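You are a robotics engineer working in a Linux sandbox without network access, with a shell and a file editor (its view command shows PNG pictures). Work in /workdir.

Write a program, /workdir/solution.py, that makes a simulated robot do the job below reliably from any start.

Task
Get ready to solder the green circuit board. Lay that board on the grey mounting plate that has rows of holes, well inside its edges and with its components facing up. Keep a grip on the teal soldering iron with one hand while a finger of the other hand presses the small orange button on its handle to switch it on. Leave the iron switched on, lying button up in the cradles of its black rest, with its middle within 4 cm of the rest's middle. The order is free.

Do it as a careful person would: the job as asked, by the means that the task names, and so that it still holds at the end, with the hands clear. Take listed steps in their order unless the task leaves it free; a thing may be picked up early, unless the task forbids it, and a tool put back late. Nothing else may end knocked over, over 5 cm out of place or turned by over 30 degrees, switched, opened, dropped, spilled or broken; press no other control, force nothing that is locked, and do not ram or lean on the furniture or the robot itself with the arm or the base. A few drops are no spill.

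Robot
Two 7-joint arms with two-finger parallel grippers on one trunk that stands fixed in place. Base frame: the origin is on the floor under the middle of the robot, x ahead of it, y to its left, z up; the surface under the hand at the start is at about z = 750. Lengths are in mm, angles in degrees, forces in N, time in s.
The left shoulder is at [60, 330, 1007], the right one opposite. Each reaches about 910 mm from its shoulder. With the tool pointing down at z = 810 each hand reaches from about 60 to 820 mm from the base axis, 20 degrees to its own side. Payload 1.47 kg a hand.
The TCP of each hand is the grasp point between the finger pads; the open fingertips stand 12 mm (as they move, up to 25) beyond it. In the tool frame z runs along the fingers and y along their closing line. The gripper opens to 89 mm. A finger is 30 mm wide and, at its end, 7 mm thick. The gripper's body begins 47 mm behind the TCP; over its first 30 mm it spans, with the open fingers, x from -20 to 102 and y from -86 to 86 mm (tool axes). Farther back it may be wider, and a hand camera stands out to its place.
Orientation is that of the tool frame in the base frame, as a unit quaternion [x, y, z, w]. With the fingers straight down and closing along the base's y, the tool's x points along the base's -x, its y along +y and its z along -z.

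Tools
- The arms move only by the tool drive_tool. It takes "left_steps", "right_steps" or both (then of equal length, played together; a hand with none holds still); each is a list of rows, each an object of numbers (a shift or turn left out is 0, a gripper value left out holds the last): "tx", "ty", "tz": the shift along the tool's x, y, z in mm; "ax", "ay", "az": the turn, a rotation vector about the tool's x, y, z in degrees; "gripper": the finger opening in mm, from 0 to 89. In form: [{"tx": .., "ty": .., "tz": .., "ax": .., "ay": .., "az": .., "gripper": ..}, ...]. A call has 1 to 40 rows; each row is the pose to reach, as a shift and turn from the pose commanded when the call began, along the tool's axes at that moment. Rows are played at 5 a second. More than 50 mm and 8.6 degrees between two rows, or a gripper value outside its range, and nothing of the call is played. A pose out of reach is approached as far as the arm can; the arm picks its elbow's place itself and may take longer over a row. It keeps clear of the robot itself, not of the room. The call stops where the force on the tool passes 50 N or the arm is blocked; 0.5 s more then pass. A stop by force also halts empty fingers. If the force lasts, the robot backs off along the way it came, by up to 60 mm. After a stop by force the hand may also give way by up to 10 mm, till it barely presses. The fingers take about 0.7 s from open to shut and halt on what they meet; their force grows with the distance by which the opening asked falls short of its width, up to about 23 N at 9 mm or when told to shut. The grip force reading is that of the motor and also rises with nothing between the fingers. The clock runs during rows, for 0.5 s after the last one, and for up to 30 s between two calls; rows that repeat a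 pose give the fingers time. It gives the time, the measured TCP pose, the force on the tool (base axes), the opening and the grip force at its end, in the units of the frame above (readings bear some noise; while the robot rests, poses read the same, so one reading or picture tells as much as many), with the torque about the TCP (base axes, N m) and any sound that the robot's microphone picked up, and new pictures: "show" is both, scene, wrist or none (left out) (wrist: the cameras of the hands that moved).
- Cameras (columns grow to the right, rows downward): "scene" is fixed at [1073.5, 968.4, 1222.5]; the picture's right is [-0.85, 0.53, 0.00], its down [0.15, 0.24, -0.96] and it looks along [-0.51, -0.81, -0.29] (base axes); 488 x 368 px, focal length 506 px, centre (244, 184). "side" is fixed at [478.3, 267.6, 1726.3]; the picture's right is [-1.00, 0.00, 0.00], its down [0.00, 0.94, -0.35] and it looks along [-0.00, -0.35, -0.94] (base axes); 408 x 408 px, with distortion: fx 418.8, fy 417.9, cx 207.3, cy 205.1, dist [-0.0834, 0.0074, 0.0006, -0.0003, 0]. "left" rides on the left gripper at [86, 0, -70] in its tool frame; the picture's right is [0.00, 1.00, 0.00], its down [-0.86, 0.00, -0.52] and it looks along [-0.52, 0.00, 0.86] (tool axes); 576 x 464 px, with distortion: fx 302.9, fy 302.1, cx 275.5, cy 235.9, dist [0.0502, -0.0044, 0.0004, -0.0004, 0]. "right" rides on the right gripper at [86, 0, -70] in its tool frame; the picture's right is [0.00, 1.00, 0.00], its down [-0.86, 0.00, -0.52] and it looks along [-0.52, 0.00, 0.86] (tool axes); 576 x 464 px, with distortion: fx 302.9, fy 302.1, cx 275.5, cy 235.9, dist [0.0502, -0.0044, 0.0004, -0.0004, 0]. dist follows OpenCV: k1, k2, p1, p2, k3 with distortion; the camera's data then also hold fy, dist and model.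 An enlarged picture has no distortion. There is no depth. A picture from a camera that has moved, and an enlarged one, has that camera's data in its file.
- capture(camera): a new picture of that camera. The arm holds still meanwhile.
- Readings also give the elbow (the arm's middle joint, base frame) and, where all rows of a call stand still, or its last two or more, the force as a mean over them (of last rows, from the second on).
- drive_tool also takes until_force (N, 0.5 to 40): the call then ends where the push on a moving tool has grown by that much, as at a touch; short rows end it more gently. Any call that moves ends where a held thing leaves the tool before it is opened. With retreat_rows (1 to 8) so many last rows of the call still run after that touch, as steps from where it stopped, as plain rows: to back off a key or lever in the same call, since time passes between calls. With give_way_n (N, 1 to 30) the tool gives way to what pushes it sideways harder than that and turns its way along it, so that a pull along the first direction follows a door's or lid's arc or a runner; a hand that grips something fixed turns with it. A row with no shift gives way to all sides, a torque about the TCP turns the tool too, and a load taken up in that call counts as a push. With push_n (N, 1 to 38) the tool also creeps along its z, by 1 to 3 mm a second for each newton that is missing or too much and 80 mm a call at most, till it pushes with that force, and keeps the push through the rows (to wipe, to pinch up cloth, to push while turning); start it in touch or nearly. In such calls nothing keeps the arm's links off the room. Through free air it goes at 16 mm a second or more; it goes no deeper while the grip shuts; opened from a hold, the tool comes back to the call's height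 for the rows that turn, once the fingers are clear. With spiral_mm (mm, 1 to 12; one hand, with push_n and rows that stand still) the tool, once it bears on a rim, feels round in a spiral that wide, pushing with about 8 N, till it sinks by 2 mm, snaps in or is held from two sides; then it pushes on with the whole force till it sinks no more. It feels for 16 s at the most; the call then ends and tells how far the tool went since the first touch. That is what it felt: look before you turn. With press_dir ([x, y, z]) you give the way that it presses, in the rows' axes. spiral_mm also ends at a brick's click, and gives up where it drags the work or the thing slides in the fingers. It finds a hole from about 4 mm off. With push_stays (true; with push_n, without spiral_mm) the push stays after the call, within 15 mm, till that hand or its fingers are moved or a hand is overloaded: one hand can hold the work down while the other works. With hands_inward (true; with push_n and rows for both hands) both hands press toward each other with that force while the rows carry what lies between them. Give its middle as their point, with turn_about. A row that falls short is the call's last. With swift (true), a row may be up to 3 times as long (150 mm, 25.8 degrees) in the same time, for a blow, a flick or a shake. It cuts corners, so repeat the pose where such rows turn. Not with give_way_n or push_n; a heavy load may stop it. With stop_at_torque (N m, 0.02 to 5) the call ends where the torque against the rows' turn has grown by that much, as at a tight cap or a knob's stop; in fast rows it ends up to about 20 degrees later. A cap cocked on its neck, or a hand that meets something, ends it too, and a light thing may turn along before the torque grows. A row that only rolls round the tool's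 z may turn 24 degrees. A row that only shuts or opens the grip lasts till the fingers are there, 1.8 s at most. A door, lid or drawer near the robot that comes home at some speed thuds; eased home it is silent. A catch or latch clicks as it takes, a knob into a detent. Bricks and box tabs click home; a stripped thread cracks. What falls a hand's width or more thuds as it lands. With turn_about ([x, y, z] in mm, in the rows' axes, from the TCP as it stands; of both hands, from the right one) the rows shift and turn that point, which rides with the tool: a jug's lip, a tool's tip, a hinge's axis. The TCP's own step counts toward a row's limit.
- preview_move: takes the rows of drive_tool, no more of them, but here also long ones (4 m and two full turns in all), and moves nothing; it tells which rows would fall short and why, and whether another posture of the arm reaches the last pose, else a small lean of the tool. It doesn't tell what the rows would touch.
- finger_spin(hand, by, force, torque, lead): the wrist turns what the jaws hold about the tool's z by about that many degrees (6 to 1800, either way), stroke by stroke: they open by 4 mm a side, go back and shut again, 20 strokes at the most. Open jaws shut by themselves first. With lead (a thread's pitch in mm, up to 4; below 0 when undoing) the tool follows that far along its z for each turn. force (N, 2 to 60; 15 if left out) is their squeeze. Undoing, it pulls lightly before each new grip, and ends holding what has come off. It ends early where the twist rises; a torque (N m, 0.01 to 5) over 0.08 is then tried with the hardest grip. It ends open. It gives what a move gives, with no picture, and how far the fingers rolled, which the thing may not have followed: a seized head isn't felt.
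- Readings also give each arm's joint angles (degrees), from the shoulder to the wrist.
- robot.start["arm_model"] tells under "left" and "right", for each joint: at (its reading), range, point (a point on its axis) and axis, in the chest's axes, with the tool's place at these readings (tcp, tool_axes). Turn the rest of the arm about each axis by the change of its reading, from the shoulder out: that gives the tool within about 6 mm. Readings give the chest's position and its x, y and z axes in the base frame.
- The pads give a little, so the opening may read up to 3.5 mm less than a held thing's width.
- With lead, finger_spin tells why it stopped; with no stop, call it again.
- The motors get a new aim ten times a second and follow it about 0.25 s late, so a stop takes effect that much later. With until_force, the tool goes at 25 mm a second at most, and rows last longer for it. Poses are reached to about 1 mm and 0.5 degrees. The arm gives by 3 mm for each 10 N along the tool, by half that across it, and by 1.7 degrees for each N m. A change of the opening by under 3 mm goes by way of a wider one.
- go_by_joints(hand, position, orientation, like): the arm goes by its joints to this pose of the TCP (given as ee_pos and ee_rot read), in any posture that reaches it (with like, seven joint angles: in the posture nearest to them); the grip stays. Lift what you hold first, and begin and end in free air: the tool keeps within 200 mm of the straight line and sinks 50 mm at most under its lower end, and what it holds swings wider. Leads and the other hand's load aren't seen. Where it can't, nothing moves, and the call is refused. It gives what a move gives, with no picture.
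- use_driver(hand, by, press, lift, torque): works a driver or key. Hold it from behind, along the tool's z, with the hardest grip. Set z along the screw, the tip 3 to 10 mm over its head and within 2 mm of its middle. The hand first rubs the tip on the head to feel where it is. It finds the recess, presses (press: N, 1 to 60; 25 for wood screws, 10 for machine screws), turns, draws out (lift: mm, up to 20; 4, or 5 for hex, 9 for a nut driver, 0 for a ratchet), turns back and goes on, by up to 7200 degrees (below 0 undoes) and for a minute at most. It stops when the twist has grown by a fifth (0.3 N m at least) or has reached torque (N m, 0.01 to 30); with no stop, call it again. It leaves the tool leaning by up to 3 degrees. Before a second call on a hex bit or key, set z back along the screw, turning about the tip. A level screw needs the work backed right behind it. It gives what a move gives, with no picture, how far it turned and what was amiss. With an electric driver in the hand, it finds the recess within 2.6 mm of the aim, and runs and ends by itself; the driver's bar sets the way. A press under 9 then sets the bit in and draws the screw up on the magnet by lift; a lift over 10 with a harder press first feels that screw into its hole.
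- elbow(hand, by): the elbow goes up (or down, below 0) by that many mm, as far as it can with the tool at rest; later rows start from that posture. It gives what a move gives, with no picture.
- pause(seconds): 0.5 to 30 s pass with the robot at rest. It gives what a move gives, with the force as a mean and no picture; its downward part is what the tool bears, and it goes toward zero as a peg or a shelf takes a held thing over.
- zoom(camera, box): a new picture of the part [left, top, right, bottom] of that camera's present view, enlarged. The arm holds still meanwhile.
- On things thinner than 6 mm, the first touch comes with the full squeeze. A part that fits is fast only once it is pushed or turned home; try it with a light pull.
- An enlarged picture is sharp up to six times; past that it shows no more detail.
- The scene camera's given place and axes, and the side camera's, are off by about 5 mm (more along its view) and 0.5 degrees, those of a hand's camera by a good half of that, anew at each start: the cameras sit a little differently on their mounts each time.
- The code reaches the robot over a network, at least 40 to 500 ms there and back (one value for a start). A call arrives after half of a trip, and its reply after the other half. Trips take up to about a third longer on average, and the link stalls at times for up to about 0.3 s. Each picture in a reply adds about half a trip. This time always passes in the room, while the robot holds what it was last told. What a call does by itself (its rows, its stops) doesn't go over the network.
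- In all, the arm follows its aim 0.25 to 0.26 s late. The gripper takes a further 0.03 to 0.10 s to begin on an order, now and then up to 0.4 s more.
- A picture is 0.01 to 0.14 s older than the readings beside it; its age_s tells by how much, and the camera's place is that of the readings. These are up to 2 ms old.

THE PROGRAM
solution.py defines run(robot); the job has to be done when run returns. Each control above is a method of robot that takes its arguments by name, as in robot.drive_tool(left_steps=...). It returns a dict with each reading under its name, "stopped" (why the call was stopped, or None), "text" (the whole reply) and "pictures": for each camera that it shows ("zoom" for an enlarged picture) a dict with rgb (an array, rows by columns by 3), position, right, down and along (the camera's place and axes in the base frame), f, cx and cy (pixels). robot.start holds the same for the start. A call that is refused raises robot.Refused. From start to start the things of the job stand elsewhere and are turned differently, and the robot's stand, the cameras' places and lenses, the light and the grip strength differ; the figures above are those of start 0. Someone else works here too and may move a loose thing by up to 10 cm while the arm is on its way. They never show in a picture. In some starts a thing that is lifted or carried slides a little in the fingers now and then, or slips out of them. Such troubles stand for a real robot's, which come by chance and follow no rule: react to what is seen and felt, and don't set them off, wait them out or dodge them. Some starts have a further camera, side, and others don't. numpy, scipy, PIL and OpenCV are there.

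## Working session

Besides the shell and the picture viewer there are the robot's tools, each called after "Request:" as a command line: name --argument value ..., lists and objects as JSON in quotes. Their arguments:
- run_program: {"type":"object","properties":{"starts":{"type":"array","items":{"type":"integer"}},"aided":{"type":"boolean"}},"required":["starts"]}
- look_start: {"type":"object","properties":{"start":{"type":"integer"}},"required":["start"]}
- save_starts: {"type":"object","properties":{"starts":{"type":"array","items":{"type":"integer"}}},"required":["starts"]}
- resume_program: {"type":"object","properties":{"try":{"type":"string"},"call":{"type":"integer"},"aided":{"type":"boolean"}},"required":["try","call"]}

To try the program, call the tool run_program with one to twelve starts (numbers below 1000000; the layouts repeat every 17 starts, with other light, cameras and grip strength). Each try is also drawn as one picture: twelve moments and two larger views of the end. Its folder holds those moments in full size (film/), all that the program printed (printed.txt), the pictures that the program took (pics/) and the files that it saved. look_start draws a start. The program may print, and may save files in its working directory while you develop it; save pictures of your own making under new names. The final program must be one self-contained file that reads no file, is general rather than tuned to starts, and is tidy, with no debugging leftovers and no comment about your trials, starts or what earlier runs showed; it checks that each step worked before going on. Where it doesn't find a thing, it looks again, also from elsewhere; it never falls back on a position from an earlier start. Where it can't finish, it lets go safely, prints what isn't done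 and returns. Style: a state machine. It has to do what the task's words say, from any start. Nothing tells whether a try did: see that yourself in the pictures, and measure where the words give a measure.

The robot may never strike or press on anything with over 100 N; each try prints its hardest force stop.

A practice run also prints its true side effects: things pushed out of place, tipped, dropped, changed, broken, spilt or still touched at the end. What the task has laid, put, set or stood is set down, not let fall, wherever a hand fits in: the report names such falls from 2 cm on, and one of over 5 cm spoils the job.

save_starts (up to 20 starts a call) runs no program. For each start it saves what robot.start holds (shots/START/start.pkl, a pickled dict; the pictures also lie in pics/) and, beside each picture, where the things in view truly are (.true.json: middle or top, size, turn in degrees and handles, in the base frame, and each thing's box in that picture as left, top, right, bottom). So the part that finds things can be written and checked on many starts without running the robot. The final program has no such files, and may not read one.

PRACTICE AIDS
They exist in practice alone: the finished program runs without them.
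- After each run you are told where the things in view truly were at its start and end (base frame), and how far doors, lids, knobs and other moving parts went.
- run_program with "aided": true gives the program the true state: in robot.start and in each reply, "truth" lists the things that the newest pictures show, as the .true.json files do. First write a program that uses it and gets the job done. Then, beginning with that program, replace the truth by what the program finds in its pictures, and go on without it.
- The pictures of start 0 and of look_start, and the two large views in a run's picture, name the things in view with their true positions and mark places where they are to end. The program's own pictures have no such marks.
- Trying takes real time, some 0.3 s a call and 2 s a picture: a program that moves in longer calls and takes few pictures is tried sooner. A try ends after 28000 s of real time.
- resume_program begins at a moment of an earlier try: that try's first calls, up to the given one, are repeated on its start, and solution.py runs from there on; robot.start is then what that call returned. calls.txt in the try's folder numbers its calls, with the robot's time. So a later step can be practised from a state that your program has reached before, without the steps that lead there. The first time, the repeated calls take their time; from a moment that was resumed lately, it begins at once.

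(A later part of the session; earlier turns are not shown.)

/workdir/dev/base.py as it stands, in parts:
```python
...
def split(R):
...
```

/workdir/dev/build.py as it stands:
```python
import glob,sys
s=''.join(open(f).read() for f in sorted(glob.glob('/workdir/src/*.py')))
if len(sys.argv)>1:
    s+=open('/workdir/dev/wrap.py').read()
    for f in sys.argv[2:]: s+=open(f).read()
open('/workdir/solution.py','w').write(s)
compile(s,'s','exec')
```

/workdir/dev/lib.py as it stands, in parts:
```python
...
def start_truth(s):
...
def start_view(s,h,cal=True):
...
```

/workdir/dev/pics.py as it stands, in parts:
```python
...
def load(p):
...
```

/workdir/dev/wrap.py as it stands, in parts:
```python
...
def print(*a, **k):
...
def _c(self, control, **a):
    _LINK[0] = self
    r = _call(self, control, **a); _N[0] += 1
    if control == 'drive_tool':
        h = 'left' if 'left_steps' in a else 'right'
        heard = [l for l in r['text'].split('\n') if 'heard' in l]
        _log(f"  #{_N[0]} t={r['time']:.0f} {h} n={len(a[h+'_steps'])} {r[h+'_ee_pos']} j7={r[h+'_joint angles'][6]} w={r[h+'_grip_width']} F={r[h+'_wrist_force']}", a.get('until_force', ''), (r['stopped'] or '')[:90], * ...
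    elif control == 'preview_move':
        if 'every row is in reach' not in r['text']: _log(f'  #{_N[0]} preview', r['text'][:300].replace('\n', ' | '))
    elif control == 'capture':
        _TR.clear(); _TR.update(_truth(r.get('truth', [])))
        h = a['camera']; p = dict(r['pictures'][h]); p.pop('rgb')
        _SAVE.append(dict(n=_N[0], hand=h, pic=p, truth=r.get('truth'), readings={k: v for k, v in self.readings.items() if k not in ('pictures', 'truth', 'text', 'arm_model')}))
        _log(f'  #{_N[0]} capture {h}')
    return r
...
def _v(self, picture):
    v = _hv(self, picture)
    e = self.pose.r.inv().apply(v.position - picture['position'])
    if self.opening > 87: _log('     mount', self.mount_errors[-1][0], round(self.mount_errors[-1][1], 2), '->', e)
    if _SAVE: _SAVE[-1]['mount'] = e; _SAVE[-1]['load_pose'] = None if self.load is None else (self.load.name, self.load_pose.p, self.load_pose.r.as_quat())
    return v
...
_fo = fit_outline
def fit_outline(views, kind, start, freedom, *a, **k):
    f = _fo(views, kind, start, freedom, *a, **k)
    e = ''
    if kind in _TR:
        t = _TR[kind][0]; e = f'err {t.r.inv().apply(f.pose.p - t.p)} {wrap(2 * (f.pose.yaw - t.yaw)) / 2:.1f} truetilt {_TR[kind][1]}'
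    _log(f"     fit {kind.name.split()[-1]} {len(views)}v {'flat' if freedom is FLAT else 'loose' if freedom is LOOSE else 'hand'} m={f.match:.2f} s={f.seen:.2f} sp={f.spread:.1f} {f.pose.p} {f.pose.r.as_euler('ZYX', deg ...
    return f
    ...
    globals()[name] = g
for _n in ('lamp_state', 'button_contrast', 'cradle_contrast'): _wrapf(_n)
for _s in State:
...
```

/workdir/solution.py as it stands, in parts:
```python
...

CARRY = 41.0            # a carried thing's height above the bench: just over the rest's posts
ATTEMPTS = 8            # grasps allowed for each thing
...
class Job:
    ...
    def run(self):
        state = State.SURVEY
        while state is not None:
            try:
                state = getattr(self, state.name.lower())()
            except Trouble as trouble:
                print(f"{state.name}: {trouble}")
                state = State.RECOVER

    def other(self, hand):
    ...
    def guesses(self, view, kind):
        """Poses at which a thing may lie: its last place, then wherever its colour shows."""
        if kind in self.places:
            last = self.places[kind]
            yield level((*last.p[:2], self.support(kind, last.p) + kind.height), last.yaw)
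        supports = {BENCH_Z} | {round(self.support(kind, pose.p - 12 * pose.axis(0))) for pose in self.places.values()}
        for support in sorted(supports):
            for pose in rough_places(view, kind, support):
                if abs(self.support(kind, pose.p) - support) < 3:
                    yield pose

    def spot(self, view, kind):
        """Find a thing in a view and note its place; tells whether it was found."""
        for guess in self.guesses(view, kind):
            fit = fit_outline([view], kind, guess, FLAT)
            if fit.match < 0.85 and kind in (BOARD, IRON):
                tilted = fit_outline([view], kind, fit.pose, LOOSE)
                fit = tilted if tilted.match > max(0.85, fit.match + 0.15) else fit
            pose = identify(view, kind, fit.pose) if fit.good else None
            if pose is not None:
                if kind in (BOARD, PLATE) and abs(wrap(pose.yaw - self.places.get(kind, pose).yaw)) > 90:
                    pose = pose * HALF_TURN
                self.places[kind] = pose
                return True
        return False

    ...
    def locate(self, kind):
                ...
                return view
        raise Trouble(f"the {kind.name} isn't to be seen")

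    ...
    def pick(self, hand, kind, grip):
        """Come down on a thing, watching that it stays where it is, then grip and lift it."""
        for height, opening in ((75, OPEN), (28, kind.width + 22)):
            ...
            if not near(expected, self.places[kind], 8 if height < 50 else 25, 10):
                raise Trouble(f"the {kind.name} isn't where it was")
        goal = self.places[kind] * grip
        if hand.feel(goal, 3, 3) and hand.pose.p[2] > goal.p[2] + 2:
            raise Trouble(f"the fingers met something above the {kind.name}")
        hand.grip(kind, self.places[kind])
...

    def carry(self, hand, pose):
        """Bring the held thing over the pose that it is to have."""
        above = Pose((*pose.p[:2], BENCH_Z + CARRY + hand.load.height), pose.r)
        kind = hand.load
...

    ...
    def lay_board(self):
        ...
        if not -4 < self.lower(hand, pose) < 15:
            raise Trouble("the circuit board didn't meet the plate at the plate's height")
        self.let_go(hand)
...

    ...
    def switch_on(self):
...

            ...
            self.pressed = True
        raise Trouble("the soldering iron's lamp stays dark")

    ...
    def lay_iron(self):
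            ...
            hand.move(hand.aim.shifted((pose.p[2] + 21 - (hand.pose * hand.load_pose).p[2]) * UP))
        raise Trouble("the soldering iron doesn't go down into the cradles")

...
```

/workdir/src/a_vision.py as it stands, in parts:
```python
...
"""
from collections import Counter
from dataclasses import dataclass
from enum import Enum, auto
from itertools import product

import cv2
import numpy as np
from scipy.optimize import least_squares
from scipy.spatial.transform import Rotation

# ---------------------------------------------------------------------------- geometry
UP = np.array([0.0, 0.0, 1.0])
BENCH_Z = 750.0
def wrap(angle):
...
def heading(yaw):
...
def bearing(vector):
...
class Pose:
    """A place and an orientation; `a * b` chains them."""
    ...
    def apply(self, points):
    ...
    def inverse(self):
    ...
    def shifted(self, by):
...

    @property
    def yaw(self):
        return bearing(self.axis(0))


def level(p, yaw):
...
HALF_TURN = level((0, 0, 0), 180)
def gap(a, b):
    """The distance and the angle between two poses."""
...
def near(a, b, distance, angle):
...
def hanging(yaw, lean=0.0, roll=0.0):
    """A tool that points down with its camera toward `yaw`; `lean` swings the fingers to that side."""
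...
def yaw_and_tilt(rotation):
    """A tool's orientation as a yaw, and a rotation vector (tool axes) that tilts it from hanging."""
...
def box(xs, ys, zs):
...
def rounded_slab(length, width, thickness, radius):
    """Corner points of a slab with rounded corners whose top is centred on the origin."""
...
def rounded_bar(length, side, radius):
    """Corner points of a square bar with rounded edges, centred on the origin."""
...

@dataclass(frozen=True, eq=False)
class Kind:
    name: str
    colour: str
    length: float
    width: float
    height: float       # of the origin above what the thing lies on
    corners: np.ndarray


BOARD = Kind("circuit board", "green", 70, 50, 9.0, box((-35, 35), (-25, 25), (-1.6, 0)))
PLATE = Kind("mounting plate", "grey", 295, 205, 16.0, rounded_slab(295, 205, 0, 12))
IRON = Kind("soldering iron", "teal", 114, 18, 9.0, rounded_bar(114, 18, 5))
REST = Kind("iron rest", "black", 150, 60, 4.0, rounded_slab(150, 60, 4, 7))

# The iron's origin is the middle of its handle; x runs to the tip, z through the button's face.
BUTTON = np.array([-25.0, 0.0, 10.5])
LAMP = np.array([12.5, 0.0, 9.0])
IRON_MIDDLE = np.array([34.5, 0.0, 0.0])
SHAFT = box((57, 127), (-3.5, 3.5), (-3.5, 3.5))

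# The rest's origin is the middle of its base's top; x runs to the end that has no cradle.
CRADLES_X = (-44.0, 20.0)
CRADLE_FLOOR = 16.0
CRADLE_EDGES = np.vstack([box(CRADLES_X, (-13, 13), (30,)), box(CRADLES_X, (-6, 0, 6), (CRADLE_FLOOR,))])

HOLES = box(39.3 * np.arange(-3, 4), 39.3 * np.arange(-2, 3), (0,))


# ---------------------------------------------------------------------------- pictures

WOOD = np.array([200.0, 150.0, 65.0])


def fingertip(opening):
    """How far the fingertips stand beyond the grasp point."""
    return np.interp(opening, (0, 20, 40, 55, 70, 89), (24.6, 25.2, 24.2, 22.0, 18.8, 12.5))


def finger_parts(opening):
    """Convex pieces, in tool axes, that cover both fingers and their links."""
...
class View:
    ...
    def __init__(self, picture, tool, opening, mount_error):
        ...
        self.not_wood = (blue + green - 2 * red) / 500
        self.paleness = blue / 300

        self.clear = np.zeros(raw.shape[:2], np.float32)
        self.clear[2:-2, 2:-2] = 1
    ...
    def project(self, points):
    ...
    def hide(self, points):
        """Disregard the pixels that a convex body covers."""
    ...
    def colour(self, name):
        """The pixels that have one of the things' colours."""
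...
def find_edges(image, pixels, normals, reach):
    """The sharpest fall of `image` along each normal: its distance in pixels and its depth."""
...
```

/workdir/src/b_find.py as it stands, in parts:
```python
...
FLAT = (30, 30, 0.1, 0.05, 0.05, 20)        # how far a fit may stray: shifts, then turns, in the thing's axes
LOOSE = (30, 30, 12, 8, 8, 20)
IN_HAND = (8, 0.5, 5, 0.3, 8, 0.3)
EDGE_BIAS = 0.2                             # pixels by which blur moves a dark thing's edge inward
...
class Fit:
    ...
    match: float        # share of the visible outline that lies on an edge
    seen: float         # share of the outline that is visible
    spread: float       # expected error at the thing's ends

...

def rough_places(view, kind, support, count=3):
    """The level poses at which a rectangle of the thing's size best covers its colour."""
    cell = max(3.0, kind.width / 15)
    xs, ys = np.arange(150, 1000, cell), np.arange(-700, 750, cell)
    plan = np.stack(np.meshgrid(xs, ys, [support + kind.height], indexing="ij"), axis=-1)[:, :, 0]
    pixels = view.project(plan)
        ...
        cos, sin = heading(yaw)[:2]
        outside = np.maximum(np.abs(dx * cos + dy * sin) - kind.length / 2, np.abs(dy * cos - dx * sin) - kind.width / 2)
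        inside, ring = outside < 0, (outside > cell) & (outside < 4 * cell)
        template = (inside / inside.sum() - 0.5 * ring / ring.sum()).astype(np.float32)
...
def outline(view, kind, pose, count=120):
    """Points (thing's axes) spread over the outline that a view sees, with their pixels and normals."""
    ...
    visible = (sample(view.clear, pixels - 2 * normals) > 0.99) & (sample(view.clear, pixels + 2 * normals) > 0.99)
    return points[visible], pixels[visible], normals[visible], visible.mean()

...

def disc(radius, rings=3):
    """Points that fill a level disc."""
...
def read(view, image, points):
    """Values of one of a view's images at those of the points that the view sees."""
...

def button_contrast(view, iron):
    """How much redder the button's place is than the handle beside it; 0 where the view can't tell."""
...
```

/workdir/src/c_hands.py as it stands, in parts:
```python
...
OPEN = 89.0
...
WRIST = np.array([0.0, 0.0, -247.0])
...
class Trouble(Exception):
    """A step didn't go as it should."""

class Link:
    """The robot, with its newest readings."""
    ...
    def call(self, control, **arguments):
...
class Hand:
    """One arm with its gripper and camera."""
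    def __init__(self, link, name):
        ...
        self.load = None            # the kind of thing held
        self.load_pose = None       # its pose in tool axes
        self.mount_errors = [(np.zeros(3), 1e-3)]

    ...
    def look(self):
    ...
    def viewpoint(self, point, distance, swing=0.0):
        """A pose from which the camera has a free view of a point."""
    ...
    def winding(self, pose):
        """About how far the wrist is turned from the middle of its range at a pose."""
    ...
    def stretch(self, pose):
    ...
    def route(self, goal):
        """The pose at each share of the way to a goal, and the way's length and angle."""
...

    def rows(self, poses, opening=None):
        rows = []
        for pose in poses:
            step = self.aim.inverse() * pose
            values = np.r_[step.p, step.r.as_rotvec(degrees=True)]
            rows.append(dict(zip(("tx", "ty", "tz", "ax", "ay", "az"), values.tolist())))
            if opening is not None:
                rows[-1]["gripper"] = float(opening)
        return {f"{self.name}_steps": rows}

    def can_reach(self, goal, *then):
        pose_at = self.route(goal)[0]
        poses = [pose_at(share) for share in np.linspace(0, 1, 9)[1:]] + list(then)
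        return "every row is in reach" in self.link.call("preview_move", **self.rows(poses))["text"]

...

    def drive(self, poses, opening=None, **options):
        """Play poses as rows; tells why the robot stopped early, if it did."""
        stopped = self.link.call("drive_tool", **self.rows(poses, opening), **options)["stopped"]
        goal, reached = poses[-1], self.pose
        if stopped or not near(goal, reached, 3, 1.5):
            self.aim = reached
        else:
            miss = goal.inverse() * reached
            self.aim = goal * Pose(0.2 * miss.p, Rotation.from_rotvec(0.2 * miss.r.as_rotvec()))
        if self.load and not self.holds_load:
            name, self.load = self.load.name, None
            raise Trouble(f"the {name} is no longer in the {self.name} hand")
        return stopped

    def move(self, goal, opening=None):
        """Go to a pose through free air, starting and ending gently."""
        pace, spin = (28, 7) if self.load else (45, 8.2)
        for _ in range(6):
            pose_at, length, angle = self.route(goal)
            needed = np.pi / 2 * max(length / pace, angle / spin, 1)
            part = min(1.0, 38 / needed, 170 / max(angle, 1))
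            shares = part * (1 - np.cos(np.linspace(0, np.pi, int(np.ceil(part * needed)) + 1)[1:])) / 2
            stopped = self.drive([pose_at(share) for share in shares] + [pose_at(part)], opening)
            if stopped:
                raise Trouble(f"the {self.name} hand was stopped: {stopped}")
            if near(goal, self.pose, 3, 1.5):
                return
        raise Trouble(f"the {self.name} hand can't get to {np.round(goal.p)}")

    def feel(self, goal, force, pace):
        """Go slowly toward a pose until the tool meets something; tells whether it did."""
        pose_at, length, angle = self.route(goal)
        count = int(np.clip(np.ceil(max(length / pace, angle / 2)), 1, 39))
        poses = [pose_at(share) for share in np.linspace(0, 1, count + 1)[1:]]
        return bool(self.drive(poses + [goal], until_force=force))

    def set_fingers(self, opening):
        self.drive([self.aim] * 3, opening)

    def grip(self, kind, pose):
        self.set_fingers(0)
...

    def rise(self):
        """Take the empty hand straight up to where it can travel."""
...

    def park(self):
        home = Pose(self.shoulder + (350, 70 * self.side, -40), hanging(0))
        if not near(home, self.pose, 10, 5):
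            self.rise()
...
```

```bash
cd /workdir && cp -r src dev/src_v1 && python3 - <<'E'
s=open('src/a_vision.py').read()
s=s.replace('''from collections import Counter
from dataclasses import dataclass
from enum import Enum, auto
from itertools import product
''','''from collections import Counter
from contextlib import suppress
from dataclasses import dataclass, replace
from enum import Enum, auto
from itertools import islice, product
''')
s=s.replace('''from scipy.spatial.transform import Rotation
''','''from scipy.spatial.distance import cdist
from scipy.spatial.transform import Rotation
''')
old=s[s.index('@dataclass(frozen=True, eq=False)'):s.index('# ---------------------------------------------------------------------------- pictures')]
new='''@dataclass(frozen=True, eq=False)
class Kind:
    name: str
    colour: str
    length: float
    width: float
    height: float           # of the origin above what the thing lies on
    corners: np.ndarray     # of the convex part whose outline is looked for
    blocks: tuple           # the room that it takes: (least x, greatest x, half width, top) for each block

    def contains(self, points):
        """Whether any of the points (thing's axes) lies in or under the thing."""
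        x, y, z = points.T
        return any(((x > x0) & (x < x1) & (np.abs(y) < half) & (z < top)).any() for x0, x1, half, top in self.blocks)

    def footprint(self):
        """Points (thing's axes) spread over the ground that the thing covers."""
        return np.vstack([box(np.linspace(x0, x1, 12), np.linspace(-half, half, 8), (0,))
                          for x0, x1, half, _ in self.blocks])


# The board's and the plate's origins are the middles of their top faces.
BOARD = Kind("circuit board", "green", 70, 50, 9, box((-35, 35), (-25, 25), (-1.6, 0)), ((-35, 35, 25, 11),))
PLATE = Kind("mounting plate", "grey", 295, 205, 16, rounded_slab(295, 205, 0, 12), ((-151, 151, 104, 0),))
HOLES = box(39.3 * np.arange(-3, 4), 39.3 * np.arange(-2, 3), (0,))

# The iron's origin is the middle of its handle; x runs to the tip, z through the button's face.
IRON = Kind("soldering iron", "teal", 114, 18, 9, rounded_bar(114, 18, 5), ((-57, 57, 9, 11), (57, 127, 4, 4)))
BUTTON = np.array([-25.0, 0.0, 10.5])
LAMP = np.array([12.5, 0.0, 9.0])
IRON_MIDDLE = np.array([34.5, 0.0, 0.0])
SHAFT = box((57, 127), (-3.5, 3.5), (-3.5, 3.5))

# The rest's origin is the middle of its base's top; x runs to the end that has no cradle.
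CRADLES_X = (-44.0, 20.0)
CRADLE_FLOOR, CRADLE_TOP = 16.0, 30.0
CRADLE_EDGES = np.vstack([box(CRADLES_X, (-13, 13), (CRADLE_TOP,)), box(CRADLES_X, (-6, 0, 6), (CRADLE_FLOOR,))])
REST = Kind("iron rest", "black", 150, 60, 4, rounded_slab(150, 60, 4, 7),
            ((-75, 75, 30, 0), *((x - 4, x + 4, 17, CRADLE_TOP) for x in CRADLES_X)))


'''
s=s.replace(old,new)
s=s.replace('''        self.paleness = blue / 300
''','''        self.paleness = blue / 300
        self.warmth = red - green
''')
open('src/a_vision.py','w').write(s)

s=open('src/b_find.py').read()
s=s.replace('''    seen: float         # share of the outline that is visible
''','')
s=s.replace('''def rough_places(view, kind, support, count=3):
    """The level poses at which a rectangle of the thing's size best covers its colour."""''','''def rough_places(view, kind, count=3):
    """The poses on the bench at which a rectangle of the thing's size best covers its colour."""''')
s=s.replace("[support + kind.height]","[BENCH_Z + kind.height]")
s=s.replace('''        outside = np.maximum(np.abs(dx * cos + dy * sin) - kind.length / 2, np.abs(dy * cos - dx * sin) - kind.width / 2)
''','''        along, across = np.abs(dx * cos + dy * sin), np.abs(dy * cos - dx * sin)
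        outside = np.maximum(along - kind.length / 2, across - kind.width / 2)
''')
s=s.replace("return points[visible], pixels[visible], normals[visible], visible.mean()","return points[visible], pixels[visible], normals[visible]")
old=s[s.index('def fit_outline'):s.index('def disc')]
new='''def edge_image(view, kind, pose):
    """An image in which the thing is brighter than what it lies on."""
    if kind is PLATE:
        return view.paleness
    if kind is BOARD and pose.p[2] > BENCH_Z + PLATE.height:
        return view.rgb[..., 0] / -400
    return view.not_wood


def fit_outline(view, kind, start, freedom):
    """Move a pose until the thing's outline lies on the edges in a view."""
    def pose_at(change):
        return start * Pose(change[:3], Rotation.from_rotvec(change[3:], degrees=True))

    def misses(change):
        return np.sum((view.project(pose_at(change).apply(points)) - edges) * normals, axis=1)

    image = edge_image(view, kind, start)
    change, prior = np.zeros(6), np.diag(1.0 / np.square(freedom))
    for reach in (14, 8, 4, 3):
        points, pixels, normals = outline(view, kind, pose_at(change))
        if len(points) < 10:
            return Fit(start, 0.0, np.inf)
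        distance, depth = find_edges(image, pixels, normals, reach)
        edges, sharp = pixels + normals * (distance[:, None] + EDGE_BIAS), depth > 0.05
        for _ in range(5):
            miss = misses(change)
            slopes = np.array([(misses(change + 0.05 * step) - miss) / 0.05 for step in np.eye(6)]).T
            weights = 0.5 * sharp / (1 + (miss * 4 / reach) ** 2) ** 2
            normal = slopes.T @ (slopes * weights[:, None]) + prior
            change = change - np.linalg.solve(normal, slopes.T @ (weights * miss) + prior @ change)
    errors = np.sqrt(np.diag(np.linalg.inv(normal)))
    spread = np.linalg.norm(np.r_[errors[:3], np.radians(errors[4:]) * kind.length / 2])
    return Fit(pose_at(change), np.mean(sharp & (np.abs(misses(change)) < 1.5)), spread)


def fit_lying(view, kind, guess):
    """Fit a thing as lying flat, or as lying askew where that is clearly the better match."""
    flat = fit_outline(view, kind, guess, FLAT)
    if flat.match > 0.85 or kind in (PLATE, REST):
        return flat
    askew = fit_outline(view, kind, flat.pose, LOOSE)
    return askew if askew.good and askew.match > flat.match + 0.15 else flat


'''
s=s.replace(old,new)
old=s[s.index('def button_contrast'):]
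new='''def button_shows(view, iron):
    """Whether the button's place is clearly redder than the handle beside it."""
    on = read(view, view.redness, iron.apply(BUTTON + disc(2.5)))
    off = read(view, view.redness, iron.apply(box((-36, -34, -16, -14), (-2, 0, 2), (9,))))
    return len(on) >= 18 and len(off) >= 3 and np.median(on) - np.median(off) > 0.3


def lamp_shows_lit(view, iron):
    """Whether a red spot glows on the handle at or near the power lamp's place."""
    warmth = read(view, view.warmth, iron.apply(LAMP + box(np.arange(-9, 9.1, 0.5), np.arange(-3, 3.1, 0.5), (0,))))
    return len(warmth) > 100 and np.sum(warmth > max(np.median(warmth), 0) + 28) >= 12


def components_show(view, board):
    """Whether something stands out from the board's green."""
    green = read(view, view.colour("green"), board.apply(BOARD_FACE))
    return len(green) > 0 and green.mean() < 0.97


def shaft_contrast(view, iron):
    """How much the shaft's place differs in colour from the ground on both sides of it."""
    lines = [read(view, view.rgb, iron.apply(box(range(63, 90, 2), (y,), (0,)))) for y in (0, -9, 9)]
    if min(map(len, lines)) < 5:
        return 0.0
    shaft, *sides = (np.median(line, axis=0) for line in lines)
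    return min(np.linalg.norm(shaft - side) for side in sides) / 255


def cradle_contrast(view, rest):
    """How much the bright edges of the cradles stand out at the places where they should be."""
    detail = view.paleness - cv2.morphologyEx(view.paleness, cv2.MORPH_OPEN, np.ones((15, 15), np.uint8))
    values = read(view, cv2.dilate(detail, np.ones((3, 3), np.uint8)), rest.apply(CRADLE_EDGES))
    return np.sum(np.minimum(values, 0.25)) / len(CRADLE_EDGES)


def hole_share(view, plate):
    """The share of the places in the plate's grid near which there is a dark dot."""
    darker = cv2.morphologyEx(view.brightness, cv2.MORPH_BLACKHAT, np.ones((9, 9), np.uint8))
    patches = [read(view, darker, plate.apply(hole + disc(10, 6))) for hole in HOLES]
    return np.mean([patch.max() > 0.1 for patch in patches if len(patch) > 60] or [0.0])


def identify(view, kind, pose, last):
    """The pose turned the right way round, or None if the thing's own marks aren't there."""
    ways = [pose, pose * HALF_TURN]
    if last is not None:
        ways.sort(key=lambda way: gap(way, last)[1])
    if kind is PLATE:
        return ways[0] if hole_share(view, pose) > 0.5 else None
    if kind is BOARD:
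        green = read(view, view.colour("green"), pose.apply(BOARD_FACE))
        return ways[0] if len(green) and green.mean() > 0.25 else None
    if kind is REST and last is not None and near(ways[0], last, 120, 45):
        return ways[0]
    with_button = [way for way in ways if kind is IRON and button_shows(view, way)]
    if len(with_button) == 1:
        return with_button[0]
    contrast = shaft_contrast if kind is IRON else cradle_contrast
    best = max(ways, key=lambda way: contrast(view, way))
    return best if contrast(view, best) > 0.12 else None
'''
s=s.replace(old,new)
open('src/b_find.py','w').write(s)
s=open('src/a_vision.py').read()
s=s.replace("HOLES = box(","BOARD_FACE = box(range(-30, 31, 2), range(-20, 21, 2), (0,))\nHOLES = box(")
open('src/a_vision.py','w').write(s)

s=open('src/c_hands.py').read()
s=s.replace('''class Link:''','''@dataclass
class Grip:
    pose: Pose      # of the tool, in the thing's axes
    width: float


class Link:''')
s=s.replace('''        self.load_pose = None       # its pose in tool axes
''','''        self.hold = None            # the grip on it
''')
s=s.replace('''    @property
    def holds_load(self):
        return self.load is not None and -5 < self.opening - self.load.width < 4
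''','''    @property
    def load_pose(self):
        return self.pose * self.hold.pose.inverse()
''')
old=s[s.index('    def rows('):s.index('    def can_reach')]
new='''    def rows(self, poses, opening=None):
        """Poses as the robot takes them: shifts and turns from the commanded pose, with no jump in the turns."""
        rows, last = [], np.zeros(3)
        for pose in poses:
            step = self.aim.inverse() * pose
            short = step.r.as_rotvec(degrees=True)
            long = short * (1 - 360 / max(np.linalg.norm(short), 1e-9)) if short.any() else short
            last = short if np.linalg.norm(short - last) <= np.linalg.norm(long - last) else long
            rows.append(dict(zip(("tx", "ty", "tz", "ax", "ay", "az"), np.r_[step.p, last].tolist())))
            if opening is not None:
                rows[-1]["gripper"] = float(opening)
        return {f"{self.name}_steps": rows}

'''
s=s.replace(old,new)
old=s[s.index('    def drive('):s.index('    def rise')]
new='''    def drive(self, poses, opening=None, **options):
        """Play poses as rows; tells why the robot stopped early, if it did."""
        stopped = self.link.call("drive_tool", **self.rows(poses, opening), **options)["stopped"] or ""
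        goal, reached = poses[-1], self.pose
        if stopped or not near(goal, reached, 3, 1.5):
            self.aim = reached
        else:
            miss = goal.inverse() * reached
            self.aim = goal * Pose(0.2 * miss.p, Rotation.from_rotvec(0.2 * miss.r.as_rotvec()))
        slipped = "left the tool" in stopped
        self.check_load(slipped)
        return "" if slipped else stopped

    def check_load(self, slipped=False):
        if self.load and (slipped or self.opening < self.hold.width - 5):
            name = self.load.name
            self.release()
            raise Trouble(f"the {name} is no longer in the {self.name} hand")

    def move(self, goal, opening=None):
        """Go to a pose through free air, starting and ending gently."""
        pace, spin = (20, 6) if self.load else (45, 8.2)
        for _ in range(6):
            pose_at, length, angle = self.route(goal)
            needed = np.pi / 2 * max(length / pace, angle / spin, 1)
            part = min(1.0, 38 / needed, 170 / max(angle, 1))
            shares = part * (1 - np.cos(np.linspace(0, np.pi, int(np.ceil(part * needed)) + 1)[1:])) / 2
            stopped = self.drive([pose_at(share) for share in shares] + [pose_at(part)], opening)
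            if stopped:
                raise Trouble(f"the {self.name} hand was stopped: {stopped}")
            if near(goal, self.pose, 3, 1.5):
                return
        raise Trouble(f"the {self.name} hand can't get to {np.round(goal.p)}")

    def feel(self, goal, force, pace, rebound=0.0):
        """Go slowly toward a pose till the tool meets something, then up by `rebound`; tells whether it met it."""
        pose_at, length, angle = self.route(goal)
        count = int(np.clip(np.ceil(max(length / pace, angle / 2)), 1, 37))
        poses = [pose_at(share) for share in np.linspace(0, 1, count + 1)[1:]] + [goal]
        if rebound:
            return bool(self.drive(poses + [goal.shifted(rebound * UP)] * 2, until_force=force, retreat_rows=2))
        return bool(self.drive(poses, until_force=force))

    def grasp(self, kind, pose, width):
        """Shut the fingers on a thing at a known pose."""
        self.drive([self.aim] * 3, 0)
        found = self.opening
        if not -5 < found - width < 4:
            self.release()
            raise Trouble(f"the {self.name} hand shut to {found:.0f} mm, which isn't the {kind.name}")
        self.load, self.hold = kind, Grip(pose.inverse() * self.pose, width)

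    def release(self):
        self.load = None
        self.drive([self.aim] * 3, min(self.opening + 16, OPEN))

'''
s=s.replace(old,new)
s=s.replace('''    def park(self):
''','''    def park(self):
        """Take the empty hand out of the other's way, high above the bench."""
''')
open('src/c_hands.py','w').write(s)
E
cat > src/d_job.py <<'E'


# ---------------------------------------------------------------------------- the job

CARRY = 43.0            # a carried thing's height above the bench: just over the rest's cradles
VISITS = 12             # how often a state may be entered for one task before that task is given up
SEARCH_POINTS = [(480, 150), (480, -130), (480, 420), (480, -380), (680, 100), (640, -180), (650, 400)]
TASKS = {BOARD: "the circuit board lies on the mounting plate with its components up",
         IRON: "the soldering iron lies switched on in its rest"}

PRESS_ROLL = -48.0                          # the pressing hand leans away from the holding one
PRESS_EDGE = np.array([0.0, -6.0, 24.0])    # the lowest edge of its shut fingers (tool axes)
PRESSES = [(3, 0), (3, 0), (3.5, 2), (3.5, -2), (5, 0)]     # force, and shift along the handle


def board_grip(yaw, lean):
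    """A grip on two opposite edges of the board, with the fingertips just off the ground."""
    width = BOARD.length if yaw % 180 else BOARD.width
    rotation = hanging(yaw, lean)
    contact = np.array([-lean / 4, 0, fingertip(width)])
    height = 1.5 - BOARD.height + (15 + contact[0]) * np.sin(np.radians(lean))
    return Grip(Pose(height * UP - rotation.apply(contact), rotation), width)


def iron_grip(x, yaw, lean=0.0, clearance=1.5):
    """A grip across the iron's handle, with the fingertips `clearance` off the ground."""
    rotation = hanging(yaw, lean)
    height = clearance - IRON.height + 15 * np.sin(np.radians(abs(lean)))
    return Grip(Pose((x, 0, height) - rotation.apply(fingertip(IRON.width) * UP), rotation), IRON.width)


# Held ahead of its lamps with the wrist leaning to the tip, the iron has its button free and in sight.
WORKING_X = 21.5
WORKING_GRIP = iron_grip(WORKING_X, 0, -10)
SEAT = Pose((np.mean(CRADLES_X) + 6 - WORKING_X, 0, CRADLE_FLOOR + IRON.height))    # fingers between the cradles


class Bench:
    """Where the things were last seen or left."""

    def __init__(self):
        self.places = {}

    def support(self, kind, point):
        """The height of what a thing at this point would lie on."""
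        if kind is IRON and REST in self.places:
            x, y, _ = self.places[REST].inverse().apply(point)
            if abs(x - np.mean(CRADLES_X)) < 45 and abs(y) < 12:
                return self.places[REST].p[2] + CRADLE_FLOOR
        if kind in (BOARD, IRON) and PLATE in self.places:
            x, y, _ = self.places[PLATE].inverse().apply(point)
            if abs(x) < PLATE.length / 2 and abs(y) < PLATE.width / 2:
                return self.places[PLATE].p[2]
        return BENCH_Z

    def guesses(self, view, kind):
        """Poses at which a thing may lie: its last place, then wherever its colour shows."""
        if kind in self.places:
            last = self.places[kind]
            yield level((*last.p[:2], self.support(kind, last.p) + kind.height), last.yaw)
        rises = {BOARD: (0, PLATE.height), IRON: (0, REST.height + CRADLE_FLOOR, REST.height + CRADLE_TOP)}
        for pose in rough_places(view, kind):
            ray = view.position - pose.p
            options = [pose.shifted(ray * rise / ray[2]) for rise in rises.get(kind, (0,))]
            yield from sorted(options, key=lambda o: abs(self.support(kind, o.p) + kind.height - o.p[2]))

    def spot(self, view, kind):
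        """Find a thing in a view and note its place; tells whether it was found."""
        best = None
        for guess in self.guesses(view, kind):
            fit = fit_lying(view, kind, guess)
            if fit.good and (best is None or fit.match > best.match + 0.1):
                pose = identify(view, kind, fit.pose, self.places.get(kind))
                best = best if pose is None else replace(fit, pose=pose)
            if best and best.match > 0.9:
                break
        if best:
            self.places[kind] = best.pose
        return best is not None

    def others(self, kind):
        return [(other, pose) for other, pose in self.places.items() if other is not kind]

    def blocks(self, kind, grip):
        """Whether another thing stands where the fingers have to go for a grip."""
        sides = [side * (grip.width / 2 + out) for side in (-1, 1) for out in (2, 10, 19)]
        tips = (self.places[kind] * grip.pose).apply(box(range(-15, 16, 5), sides, (fingertip(grip.width),)))
        return any(other.contains(pose.inverse().apply(tips)) for other, pose in self.others(kind))

    def room(self, kind, pose):
        """How far a thing at this pose is from all the others."""
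        taken = np.vstack([place.apply(other.footprint()) for other, place in self.others(kind)])
        return cdist(pose.apply(kind.footprint())[:, :2], taken[:, :2]).min()

    def free_spot(self, kind):
        """A pose on bare bench in front of the plate, pointing right, where both hands can work."""
        x = self.places[PLATE].apply(PLATE.corners)[:, 0].min() - 160
        spots = [level((x, y, BENCH_Z + kind.height), -90) for y in (10, 50, -30, 90, -70, 130, -110, 170, 210)]
        return max(spots, key=lambda spot: min(self.room(kind, spot), 65))

    def board_is_placed(self):
        """Whether the board lies flat on the plate, well inside its edges."""
        corners = (self.places[PLATE].inverse() * self.places[BOARD]).apply(BOARD.corners)
        margins = (PLATE.length / 2, PLATE.width / 2) - np.abs(corners[:, :2])
        return margins.min() > 35 and np.abs(corners[:, 2] - BOARD.height).max() < 8

    def iron_is_placed(self):
        """Whether the iron's handle lies in both cradles, with the iron's middle near the rest's."""
        iron = self.places[REST].inverse() * self.places[IRON]
        x, y, z = np.abs(iron.inverse().apply(box(CRADLES_X, (0,), SEAT.p[2:]))).max(axis=0)
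        return x < IRON.length / 2 and y < 5 and z < 7 and np.linalg.norm(iron.apply(IRON_MIDDLE)[:2]) < 30


class State(Enum):
    SURVEY = auto()
    CHECK_BOARD = auto()
    PICK_BOARD = auto()
    LAY_BOARD = auto()
    CHECK_IRON = auto()
    SHIFT_IRON = auto()
    ROLL_IRON = auto()
    PICK_IRON = auto()
    SWITCH_ON = auto()
    LAY_IRON = auto()
    RECOVER = auto()
    GIVE_UP = auto()
    FINISH = auto()


class Job:
    """The state machine: each state is the method of its name and gives the next state."""

    def __init__(self, robot):
        link = Link(robot)
        self.hands = self.left, self.right = Hand(link, "left"), Hand(link, "right")
        self.start_pictures = robot.start["pictures"]
        self.bench = Bench()
        self.places = self.bench.places
        self.tasks = [BOARD, IRON, BOARD]   # the board is looked at once more at the end
        self.done = set()
        self.visits = Counter()
        self.failed_grips = []              # tool poses that got no hold
        self.pressed = False

    def run(self):
        state = State.SURVEY
        while state is not State.FINISH:
            self.visits[state] += 1
            if self.visits[state] > VISITS:
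                state = State.GIVE_UP
            try:
                state = getattr(self, state.name.lower())()
            except Trouble as trouble:
                print(f"{state.name}: {trouble}")
                state = State.RECOVER
        self.finish()

    def next_task(self):
        if not self.tasks:
            return State.FINISH
        return State.CHECK_BOARD if self.tasks[0] is BOARD else State.CHECK_IRON

    def task_done(self):
        self.done.add(self.tasks.pop(0))
        self.visits.clear()
        return self.next_task()

    # ---- looking

    def make_way(self, hand):
        """Get an empty hand ready to travel, with the other one out of its way."""
        (self.right if hand is self.left else self.left).park()
        hand.rise()

    def views(self, kind):
        """Fresh views of a thing: from around its last place, then from all over the bench."""
        wanted = [(np.array([x, y, BENCH_Z]), 320, swing) for swing in (0, 60) for x, y in SEARCH_POINTS]
        if kind in self.places:
            close = 320 if kind is PLATE else 200
            wanted[:0] = [(self.places[kind].p, close + more, swing) for more, swing in ((0, 0), (60, 50), (60, -50))]
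        for point, distance, swing in wanted:
            hand = min(self.hands, key=lambda h: np.linalg.norm(point - h.shoulder))
            pose = hand.viewpoint(point, distance, swing)
            self.make_way(hand)
            if hand.can_reach(pose):
                hand.move(pose, OPEN)
                yield hand.look()

    def locate(self, kind):
        """Go and look for a thing, and again from close by if it is at a new place; gives the last view."""
        for _ in range(2):
            last = self.places.get(kind)
            view = next((view for view in self.views(kind) if self.bench.spot(view, kind)), None)
            if view is None:
                raise Trouble(f"the {kind.name} isn't to be seen")
            if last is not None and gap(last, self.places[kind])[0] < 30:
                break
        return view

    def confirm(self, shows, kind, view):
        """Whether a mark of a thing shows in this view or in one of a few others."""
        pose = self.places[kind]
        return shows(view, pose) or any(shows(other, pose) for other in islice(self.views(kind), 3))

    def watch_iron(self):
        """Measure how the iron sits in the right hand; tells whether its lamp is lit."""
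        hand = self.right
        view = hand.look()
        hand.check_load()
        fit = fit_outline(view, IRON, hand.load_pose, IN_HAND)
        if fit.match < 0.6 or not button_shows(view, fit.pose):
            raise Trouble("the soldering iron isn't as it should be in the hand")
        hand.hold = Grip(fit.pose.inverse() * hand.pose, IRON.width)
        if not near(hand.hold.pose, WORKING_GRIP.pose, 8, 9):
            raise Trouble("the soldering iron has slid too far in the hand")
        return lamp_shows_lit(view, fit.pose)

    # ---- handling

    def choose_grip(self, kind, options):
        """The first pair of a hand and a grip that is free, in reach and hasn't failed; or None."""
        for hand, grip in options:
            tool = self.places[kind] * grip.pose
            awkward = abs(hand.winding(tool)) > 158 or hand.stretch(tool) > 700
            failed = any(near(tool, other, 6, 10) for other in self.failed_grips)
            if not (awkward or failed or self.bench.blocks(kind, grip)):
                self.make_way(hand)
                if hand.can_reach(tool.shifted(75 * UP), tool):
                    return hand, grip
        return None

    def require_grip(self, kind, options):
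        choice = self.choose_grip(kind, options)
        if choice is None:
            self.failed_grips.clear()
            raise Trouble(f"there is no way left to get at the {kind.name}")
        return choice

    def pick(self, kind, hand, grip):
        """Come down on a thing, watching that it stays where it is, then grip and lift it."""
        self.done.discard(kind)
        self.failed_grips.append(self.places[kind] * grip.pose)
        for height, opening, tolerance in ((75, OPEN, 25), (28, min(grip.width + 22, OPEN), 8)):
            expected = self.places[kind]
            hand.move((expected * grip.pose).shifted(height * UP), opening)
            if not self.bench.spot(hand.look(), kind):
                raise Trouble(f"the {kind.name} isn't to be seen under the hand")
            if not near(expected, self.places[kind], tolerance, 10):
                raise Trouble(f"the {kind.name} isn't where it was")
        goal = self.places[kind] * grip.pose
        if hand.feel(goal, 3, 3) and hand.pose.p[2] > goal.p[2] + 2:
            raise Trouble(f"the fingers met something above the {kind.name}")
        hand.grasp(kind, self.places[kind], grip.width)
        self.failed_grips.clear()
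        hand.move(hand.aim.shifted(max(BENCH_Z + CARRY + kind.height - self.places[kind].p[2], 15) * UP))

    def carry(self, hand, pose):
        """Bring the held thing over the pose that it is to have."""
        kind = hand.load
        goal = Pose((*pose.p[:2], BENCH_Z + CARRY + kind.height), pose.r) * hand.hold.pose
        if not hand.can_reach(goal):
            raise Trouble(f"the {hand.name} hand can't take the {kind.name} to {np.round(pose.p)}")
        try:
            hand.move(goal)
        finally:
            self.places[kind] = hand.load_pose

    def lower(self, hand, pose):
        """Lower the held thing until it bears on something; tells how far above the given pose that is."""
        goal = pose * hand.hold.pose
        height = np.inf
        for _ in range(3):
            if not hand.feel(goal.shifted(-6 * UP), 2, 1.2):
                return -np.inf
            before, height = height, hand.pose.p[2] - goal.p[2]
            if height < 3 or before - height < 1.5:
                break
        return height

    def let_go(self, hand):
        self.places[hand.load] = hand.load_pose
        hand.release()
        hand.rise()

    def set_aside(self, hand):
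        """Lay the held thing on bare bench, pointing right or as near to that as the wrist allows."""
        spot = self.bench.free_spot(hand.load)
        poses = [spot * level((0, 0, 0), yaw) for yaw in (0, 45, 90, 135, 180)]
        pose = min(poses, key=lambda p: max(abs(hand.winding(p * hand.hold.pose)), 135))
        self.carry(hand, pose)
        self.lower(hand, pose)
        self.let_go(hand)

    def over_button(self, height, back):
        """The pressing hand's pose with its lowest edge above the held iron's button and toward the handle's end."""
        iron = self.right.load_pose
        rotation = hanging(iron.yaw + 90, 0, PRESS_ROLL)
        edge = iron.apply(BUTTON) + height * UP - back * heading(iron.yaw)
        return Pose(edge - rotation.apply(PRESS_EDGE), rotation)

    def press_until_lit(self):
        """Press the held iron's button with the left hand's finger until the lamp is lit."""
        presser = self.left
        presser.move(self.over_button(50, 70), 0)
        try:
            presser.move(self.over_button(16, 22))
            self.watch_iron()
            for force, shift in PRESSES:
                presser.move(self.over_button(6, shift))
                presser.feel(self.over_button(-7, shift), force, 0.6, rebound=14)
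                self.pressed = True
                presser.move(self.over_button(16, 22))
                if self.watch_iron():
                    return
            raise Trouble("the soldering iron's lamp stays dark")
        finally:
            presser.move(self.over_button(60, 100))
            presser.park()

    def aim_at_rest(self, side):
        """Bring the held iron over its seat, watching the rest; gives that seat, or None if the iron has slid."""
        hand = self.right
        for _ in range(4):
            aimed = self.places[REST] * SEAT.shifted((0, side, 0))
            self.carry(hand, aimed)
            view, iron = hand.look(), hand.load_pose
            if not (button_shows(view, iron) and lamp_shows_lit(view, iron)):
                return None
            view.hide(iron.apply(IRON.corners))
            view.hide(iron.apply(SHAFT))
            if not self.bench.spot(view, REST):
                raise Trouble("the iron rest isn't to be seen under the hand")
            seat = self.places[REST] * SEAT.shifted((0, side, 0))
            if near(aimed, seat, 3, 2):
                return seat
        raise Trouble("the iron rest doesn't stay in one place")

    # ---- the states

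    def survey(self):
        for hand in self.hands:
            view = hand.view(self.start_pictures[hand.name])
            for kind in (PLATE, REST, BOARD, IRON):
                if kind not in self.places:
                    self.bench.spot(view, kind)
        for kind in (PLATE, BOARD):
            if kind not in self.places:
                self.locate(kind)
        return State.PICK_BOARD

    def check_board(self):
        view = self.locate(PLATE)
        if not self.bench.spot(view, BOARD):
            view = self.locate(BOARD)
        if not self.confirm(components_show, BOARD, view):
            return State.GIVE_UP
        return self.task_done() if self.bench.board_is_placed() else State.PICK_BOARD

    def pick_board(self):
        board, plate = self.places[BOARD], self.places[PLATE]
        options = []
        for hand in sorted(self.hands, key=lambda h: np.linalg.norm(board.p + plate.p - 2 * h.shoulder)):
            beyond_reach = np.linalg.norm((plate.p - hand.shoulder)[:2]) - 680
            lean = np.degrees(np.arcsin(np.clip(beyond_reach / -WRIST[2], 0, 0.5)))
            grips = [board_grip(yaw, lean) for yaw in (0, 90, 180, 270)]
            grips.sort(key=lambda grip: (grip.width, abs(hand.winding(board * grip.pose))))
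            options += [(hand, grip) for grip in grips]
        self.pick(BOARD, *self.require_grip(BOARD, options))
        return State.LAY_BOARD

    def lay_board(self):
        hand = self.left if self.left.load else self.right
        plate = self.places[PLATE]
        yaw = bearing(plate.p - hand.shoulder) - yaw_and_tilt(hand.hold.pose.r)[0]
        pose = level(plate.p + BOARD.height * UP, yaw)
        self.carry(hand, pose)
        if not -5 < self.lower(hand, pose) < 15:
            raise Trouble("the circuit board didn't meet the plate at the plate's height")
        self.let_go(hand)
        return State.CHECK_BOARD

    def check_iron(self):
        if PLATE not in self.places:
            self.locate(PLATE)
        self.locate(REST)
        view = self.locate(IRON)
        if not self.confirm(button_shows, IRON, view):
            return State.ROLL_IRON if self.bench.room(IRON, self.places[IRON]) > 40 else State.SHIFT_IRON
        if self.pressed and self.bench.iron_is_placed() and self.confirm(lamp_shows_lit, IRON, view):
            return self.task_done()
        return State.PICK_IRON

    def shift_iron(self):
        """Move the iron to bare bench with whichever grip can take it."""
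        iron = self.places[IRON]
        options = []
        for clearance, x in product((1.5, 6), (WORKING_X, 8, -4, 36)):
            pairs = product(self.hands, [iron_grip(x, yaw, 0, clearance) for yaw in (0, 180)])
            options += sorted(pairs, key=lambda o: o[0].stretch(iron * o[1].pose) + abs(o[0].winding(iron * o[1].pose)))
        hand, grip = self.require_grip(IRON, options)
        self.pick(IRON, hand, grip)
        self.set_aside(hand)
        return State.CHECK_IRON

    def roll_iron(self):
        """Roll the iron onto its next side by drawing the shut fingers across its handle."""
        iron = self.places[IRON]
        across = heading(iron.yaw + 90)
        grips = [Grip(Pose((WORKING_X, -8, IRON.height + fingertip(0)), hanging(yaw)), 0) for yaw in (90, -90)]
        choice = self.choose_grip(IRON, product((self.right, self.left), grips))
        if choice is None:
            return State.SHIFT_IRON
        hand, touch = choice[0], iron * choice[1].pose
        hand.move(touch.shifted(50 * UP), 0)
        hand.move(touch.shifted(10 * UP))
        if not hand.feel(touch.shifted(-4 * UP), 1.5, 1.2):
            raise Trouble("the fingers didn't meet the soldering iron")
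        hand.drive([hand.aim.shifted(way * across) for way in range(1, 32)], push_n=3)
        hand.rise()
        return State.CHECK_IRON

    def pick_iron(self):
        choice = self.choose_grip(IRON, [(self.right, WORKING_GRIP)])
        if choice is None:
            return State.SHIFT_IRON
        self.pick(IRON, *choice)
        return State.SWITCH_ON

    def switch_on(self):
        self.carry(self.right, self.bench.free_spot(IRON))
        lit = self.watch_iron()
        if not (lit and self.pressed):
            self.press_until_lit()
        return State.LAY_IRON

    def lay_iron(self):
        hand = self.right
        for side in (0, 0, 1.5, -1.5, 3, -3):
            seat = self.aim_at_rest(side)
            if seat is None:
                return State.SWITCH_ON
            above = seat.shifted(19 * UP) * hand.hold.pose
            hand.move(above)
            if -5 < self.lower(hand, seat) < 6:
                self.let_go(hand)
                return State.CHECK_IRON
            hand.move(above)
        raise Trouble("the soldering iron doesn't go down into the cradles")

    def recover(self):
        """Empty and raise both hands, so that the present task can begin again."""
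        for hand in self.hands:
            hand.check_load()
            if hand.load:
                self.set_aside(hand)
            hand.rise()
        return self.next_task()

    def give_up(self):
        """Drop the present task; whatever is still held is set down where it is."""
        for hand in self.hands:
            with suppress(Trouble):
                if hand.load:
                    hand.feel(hand.aim.shifted(-(CARRY + 20) * UP), 2, 2)
                    self.let_go(hand)
        self.done.discard(self.tasks[0])
        self.tasks = [task for task in self.tasks if task is not self.tasks[0]]
        self.visits.clear()
        return self.next_task()

    def finish(self):
        for hand in self.hands:
            with suppress(Trouble):
                hand.park()
        for task, wording in TASKS.items():
            print(f"{'Done' if task in self.done else 'Not done'}: {wording}")


def run(robot):
    Job(robot).run()
E
python3 - <<'E'
s=open('/workdir/dev/wrap.py').read()
s=s.replace("(self.load.name, self.load_pose.p, self.load_pose.r.as_quat())","(self.load.name, self.hold.pose.inverse().p, self.hold.pose.inverse().r.as_quat())")
s=s.replace("{len(views)}v ","").replace(" s={f.seen:.2f}","")
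s=s.replace("('lamp_state', 'button_contrast', 'cradle_contrast')","('lamp_shows_lit', 'button_shows', 'components_show', 'shaft_contrast', 'cradle_contrast')")
open('/workdir/dev/wrap.py','w').write(s)
E
cat dev/t2.py; python3 dev/build.py dev; awk 'length>120{print FILENAME": "FNR}' src/*.py
```

```text
exec(open('dev/lib.py').read())
H=Pose((0,0,0),turn('z',180))
for s in range(17):
    T=start_truth(s)
    for h in ('left','right'):
        v=start_view(s,h); line=f'{s}{h[0]} '
        for k in (IRON,REST,PLATE):
            line+=' | '+k.name.split()[-1]
            for p in rough_places(v,k,BENCH_Z):
                f=fit_outline([v],k,p,FLAT)
                e=f.pose.p-T[k].p
                q=f.pose if abs(wrap(f.pose.yaw-T[k].yaw))<90 else f.pose*H
                fn={IRON:button_contrast,REST:cradle_contrast,PLATE:hole_share}[k]
                x=f' [{fn(v,q):.2f} {fn(v,q*H):.2f}]'
                if np.linalg.norm(e)<20:
                    line+=f' ({e[0]:.1f},{e[1]:.1f},{wrap(2*(f.pose.yaw-T[k].yaw))/2:.1f}) m{f.match:.2f} s{f.seen:.1f} {f.spread:.1f}'+x
                elif f.match>.55: line+=f' FALSE m{f.match:.2f} s{f.seen:.1f} {f.spread:.1f}'+x
        print(line)
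```

```bash
cd /workdir && cat > dev/t2.py <<'E'
exec(open('dev/lib.py').read())
t0=time.time()
for s in range(17):
    T=start_truth(s); line=f'{s} '
    for h in ('left','right'):
        v=start_view(s,h); B=Bench(); line+=' || '
        for k in (PLATE,REST,BOARD,IRON):
            if B.spot(v,k):
                p=B.places[k]; e=np.linalg.norm(p.p-T[k].p); a=wrap(p.yaw-T[k].yaw)
                if k in (PLATE,BOARD): a=wrap(2*a)/2
                line+=f' {k.name.split()[-1]} {e:.0f}/{a:.0f}'+(' BAD' if e>8 or abs(a)>4 else '')
                if k is IRON: line+=f' sh[{shaft_contrast(v,p):.2f} {shaft_contrast(v,p*HALF_TURN):.2f}] b{int(button_shows(v,p))} l{int(lamp_shows_lit(v,p))}'
                if k is BOARD: line+=f' g{read(v,v.colour("green"),p.apply(BOARD_FACE)).mean():.2f}'
    print(line)
print(time.time()-t0)
E
python3 dev/t2.py
```

```text
0  ||  plate 4/0 rest 2/0 board 1/-0 g0.90 ||  plate 8/1 rest 3/0 iron 3/0 sh[0.40 0.01] b1 l0
1  ||  plate 3/-0 board 1/-0 g0.93 iron 2/-0 sh[0.35 0.02] b1 l0 ||  plate 5/0 rest 0/0 iron 3/1 sh[0.26 0.00] b0 l0
2  ||  plate 4/-0 rest 3/-0 board 1/0 g0.90 iron 2/-0 sh[0.41 0.01] b1 l0 ||  plate 5/0 rest 2/-0 iron 1/-0 sh[0.38 0.00] b1 l0
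3  ||  plate 4/-0 board 1/0 g0.64 ||  plate 2/-0 rest 1/-0 board 2/0 g0.95 iron 1/-0 sh[0.24 0.01] b1 l0
4  ||  plate 5/-0 rest 4/0 board 2/-0 g0.88 iron 3/-0 sh[0.29 0.00] b1 l0 ||  plate 8/0 rest 3/-0 iron 3/-0 sh[0.32 0.02] b1 l0
5  ||  plate 6/0 board 3/-0 g0.91 iron 3/-0 sh[0.39 0.05] b1 l0 ||  plate 3/0 rest 1/-0 iron 1/-0 sh[0.25 0.07] b1 l0
6  ||  plate 2/-0 rest 1/-0 board 1/1 g0.93 iron 1/0 sh[0.33 0.01] b1 l0 ||  plate 4/-1 rest 2/-0 iron 2/1 sh[0.43 0.01] b1 l0
7  ||  plate 1/0 board 1/0 g0.90 iron 1/0 sh[0.57 0.05] b1 l0 ||  plate 4/1 rest 0/0 iron 2/0 sh[0.23 0.04] b1 l0
8  ||  plate 4/0 board 0/1 g0.90 iron 2/-0 sh[0.30 0.00] b0 l0 ||  plate 3/1 rest 0/0 iron 2/-0 sh[0.46 0.00] b1 l0
9  ||  plate 5/-0 rest 4/-0 board 3/-0 g0.93 ||  rest 1/-0 board 1/-0 g0.78 iron 0/-0 sh[0.50 0.00] b0 l0
10  ||  plate 3/-0 board 1/0 g0.89 iron 2/0 sh[0.33 0.01] b1 l0 ||  plate 8/-0 rest 4/0 iron 3/0 sh[0.22 0.00] b1 l0
11  ||  plate 4/0 board 2/0 g0.87 iron 2/-0 sh[0.53 0.02] b1 l0 ||  plate 5/1 rest 2/-0 board 2/0 g0.93 iron 3/0 sh[0.00 0.02] b1 l0
12  ||  rest 2/-0 board 1/-0 g0.88 iron 2/-1 sh[0.00 0.03] b1 l0 ||  rest 1/-0 iron 1/0 sh[0.40 0.00] b0 l0
13  ||  plate 1/0 rest 1/-0 board 1/-0 g0.90 iron 0/0 sh[0.36 0.02] b1 l0 ||  plate 3/0 rest 1/-0 board 0/-0 g0.87 iron 1/0 sh[0.26 0.01] b1 l0
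14  ||  plate 2/-0 board 1/0 g0.89 ||  plate 5/0 rest 2/-0 iron 1/0 sh[0.28 0.00] b1 l0
15  ||  plate 4/0 board 3/0 g0.86 ||  plate 6/-0 rest 4/-0 iron 2/0 sh[0.25 0.01] b1 l0
16  ||  plate 3/0 rest 2/-0 board 1/0 g0.87 ||  rest 2/0 iron 1/-0 sh[0.48 0.00] b0 l0
18.256571054458618
```

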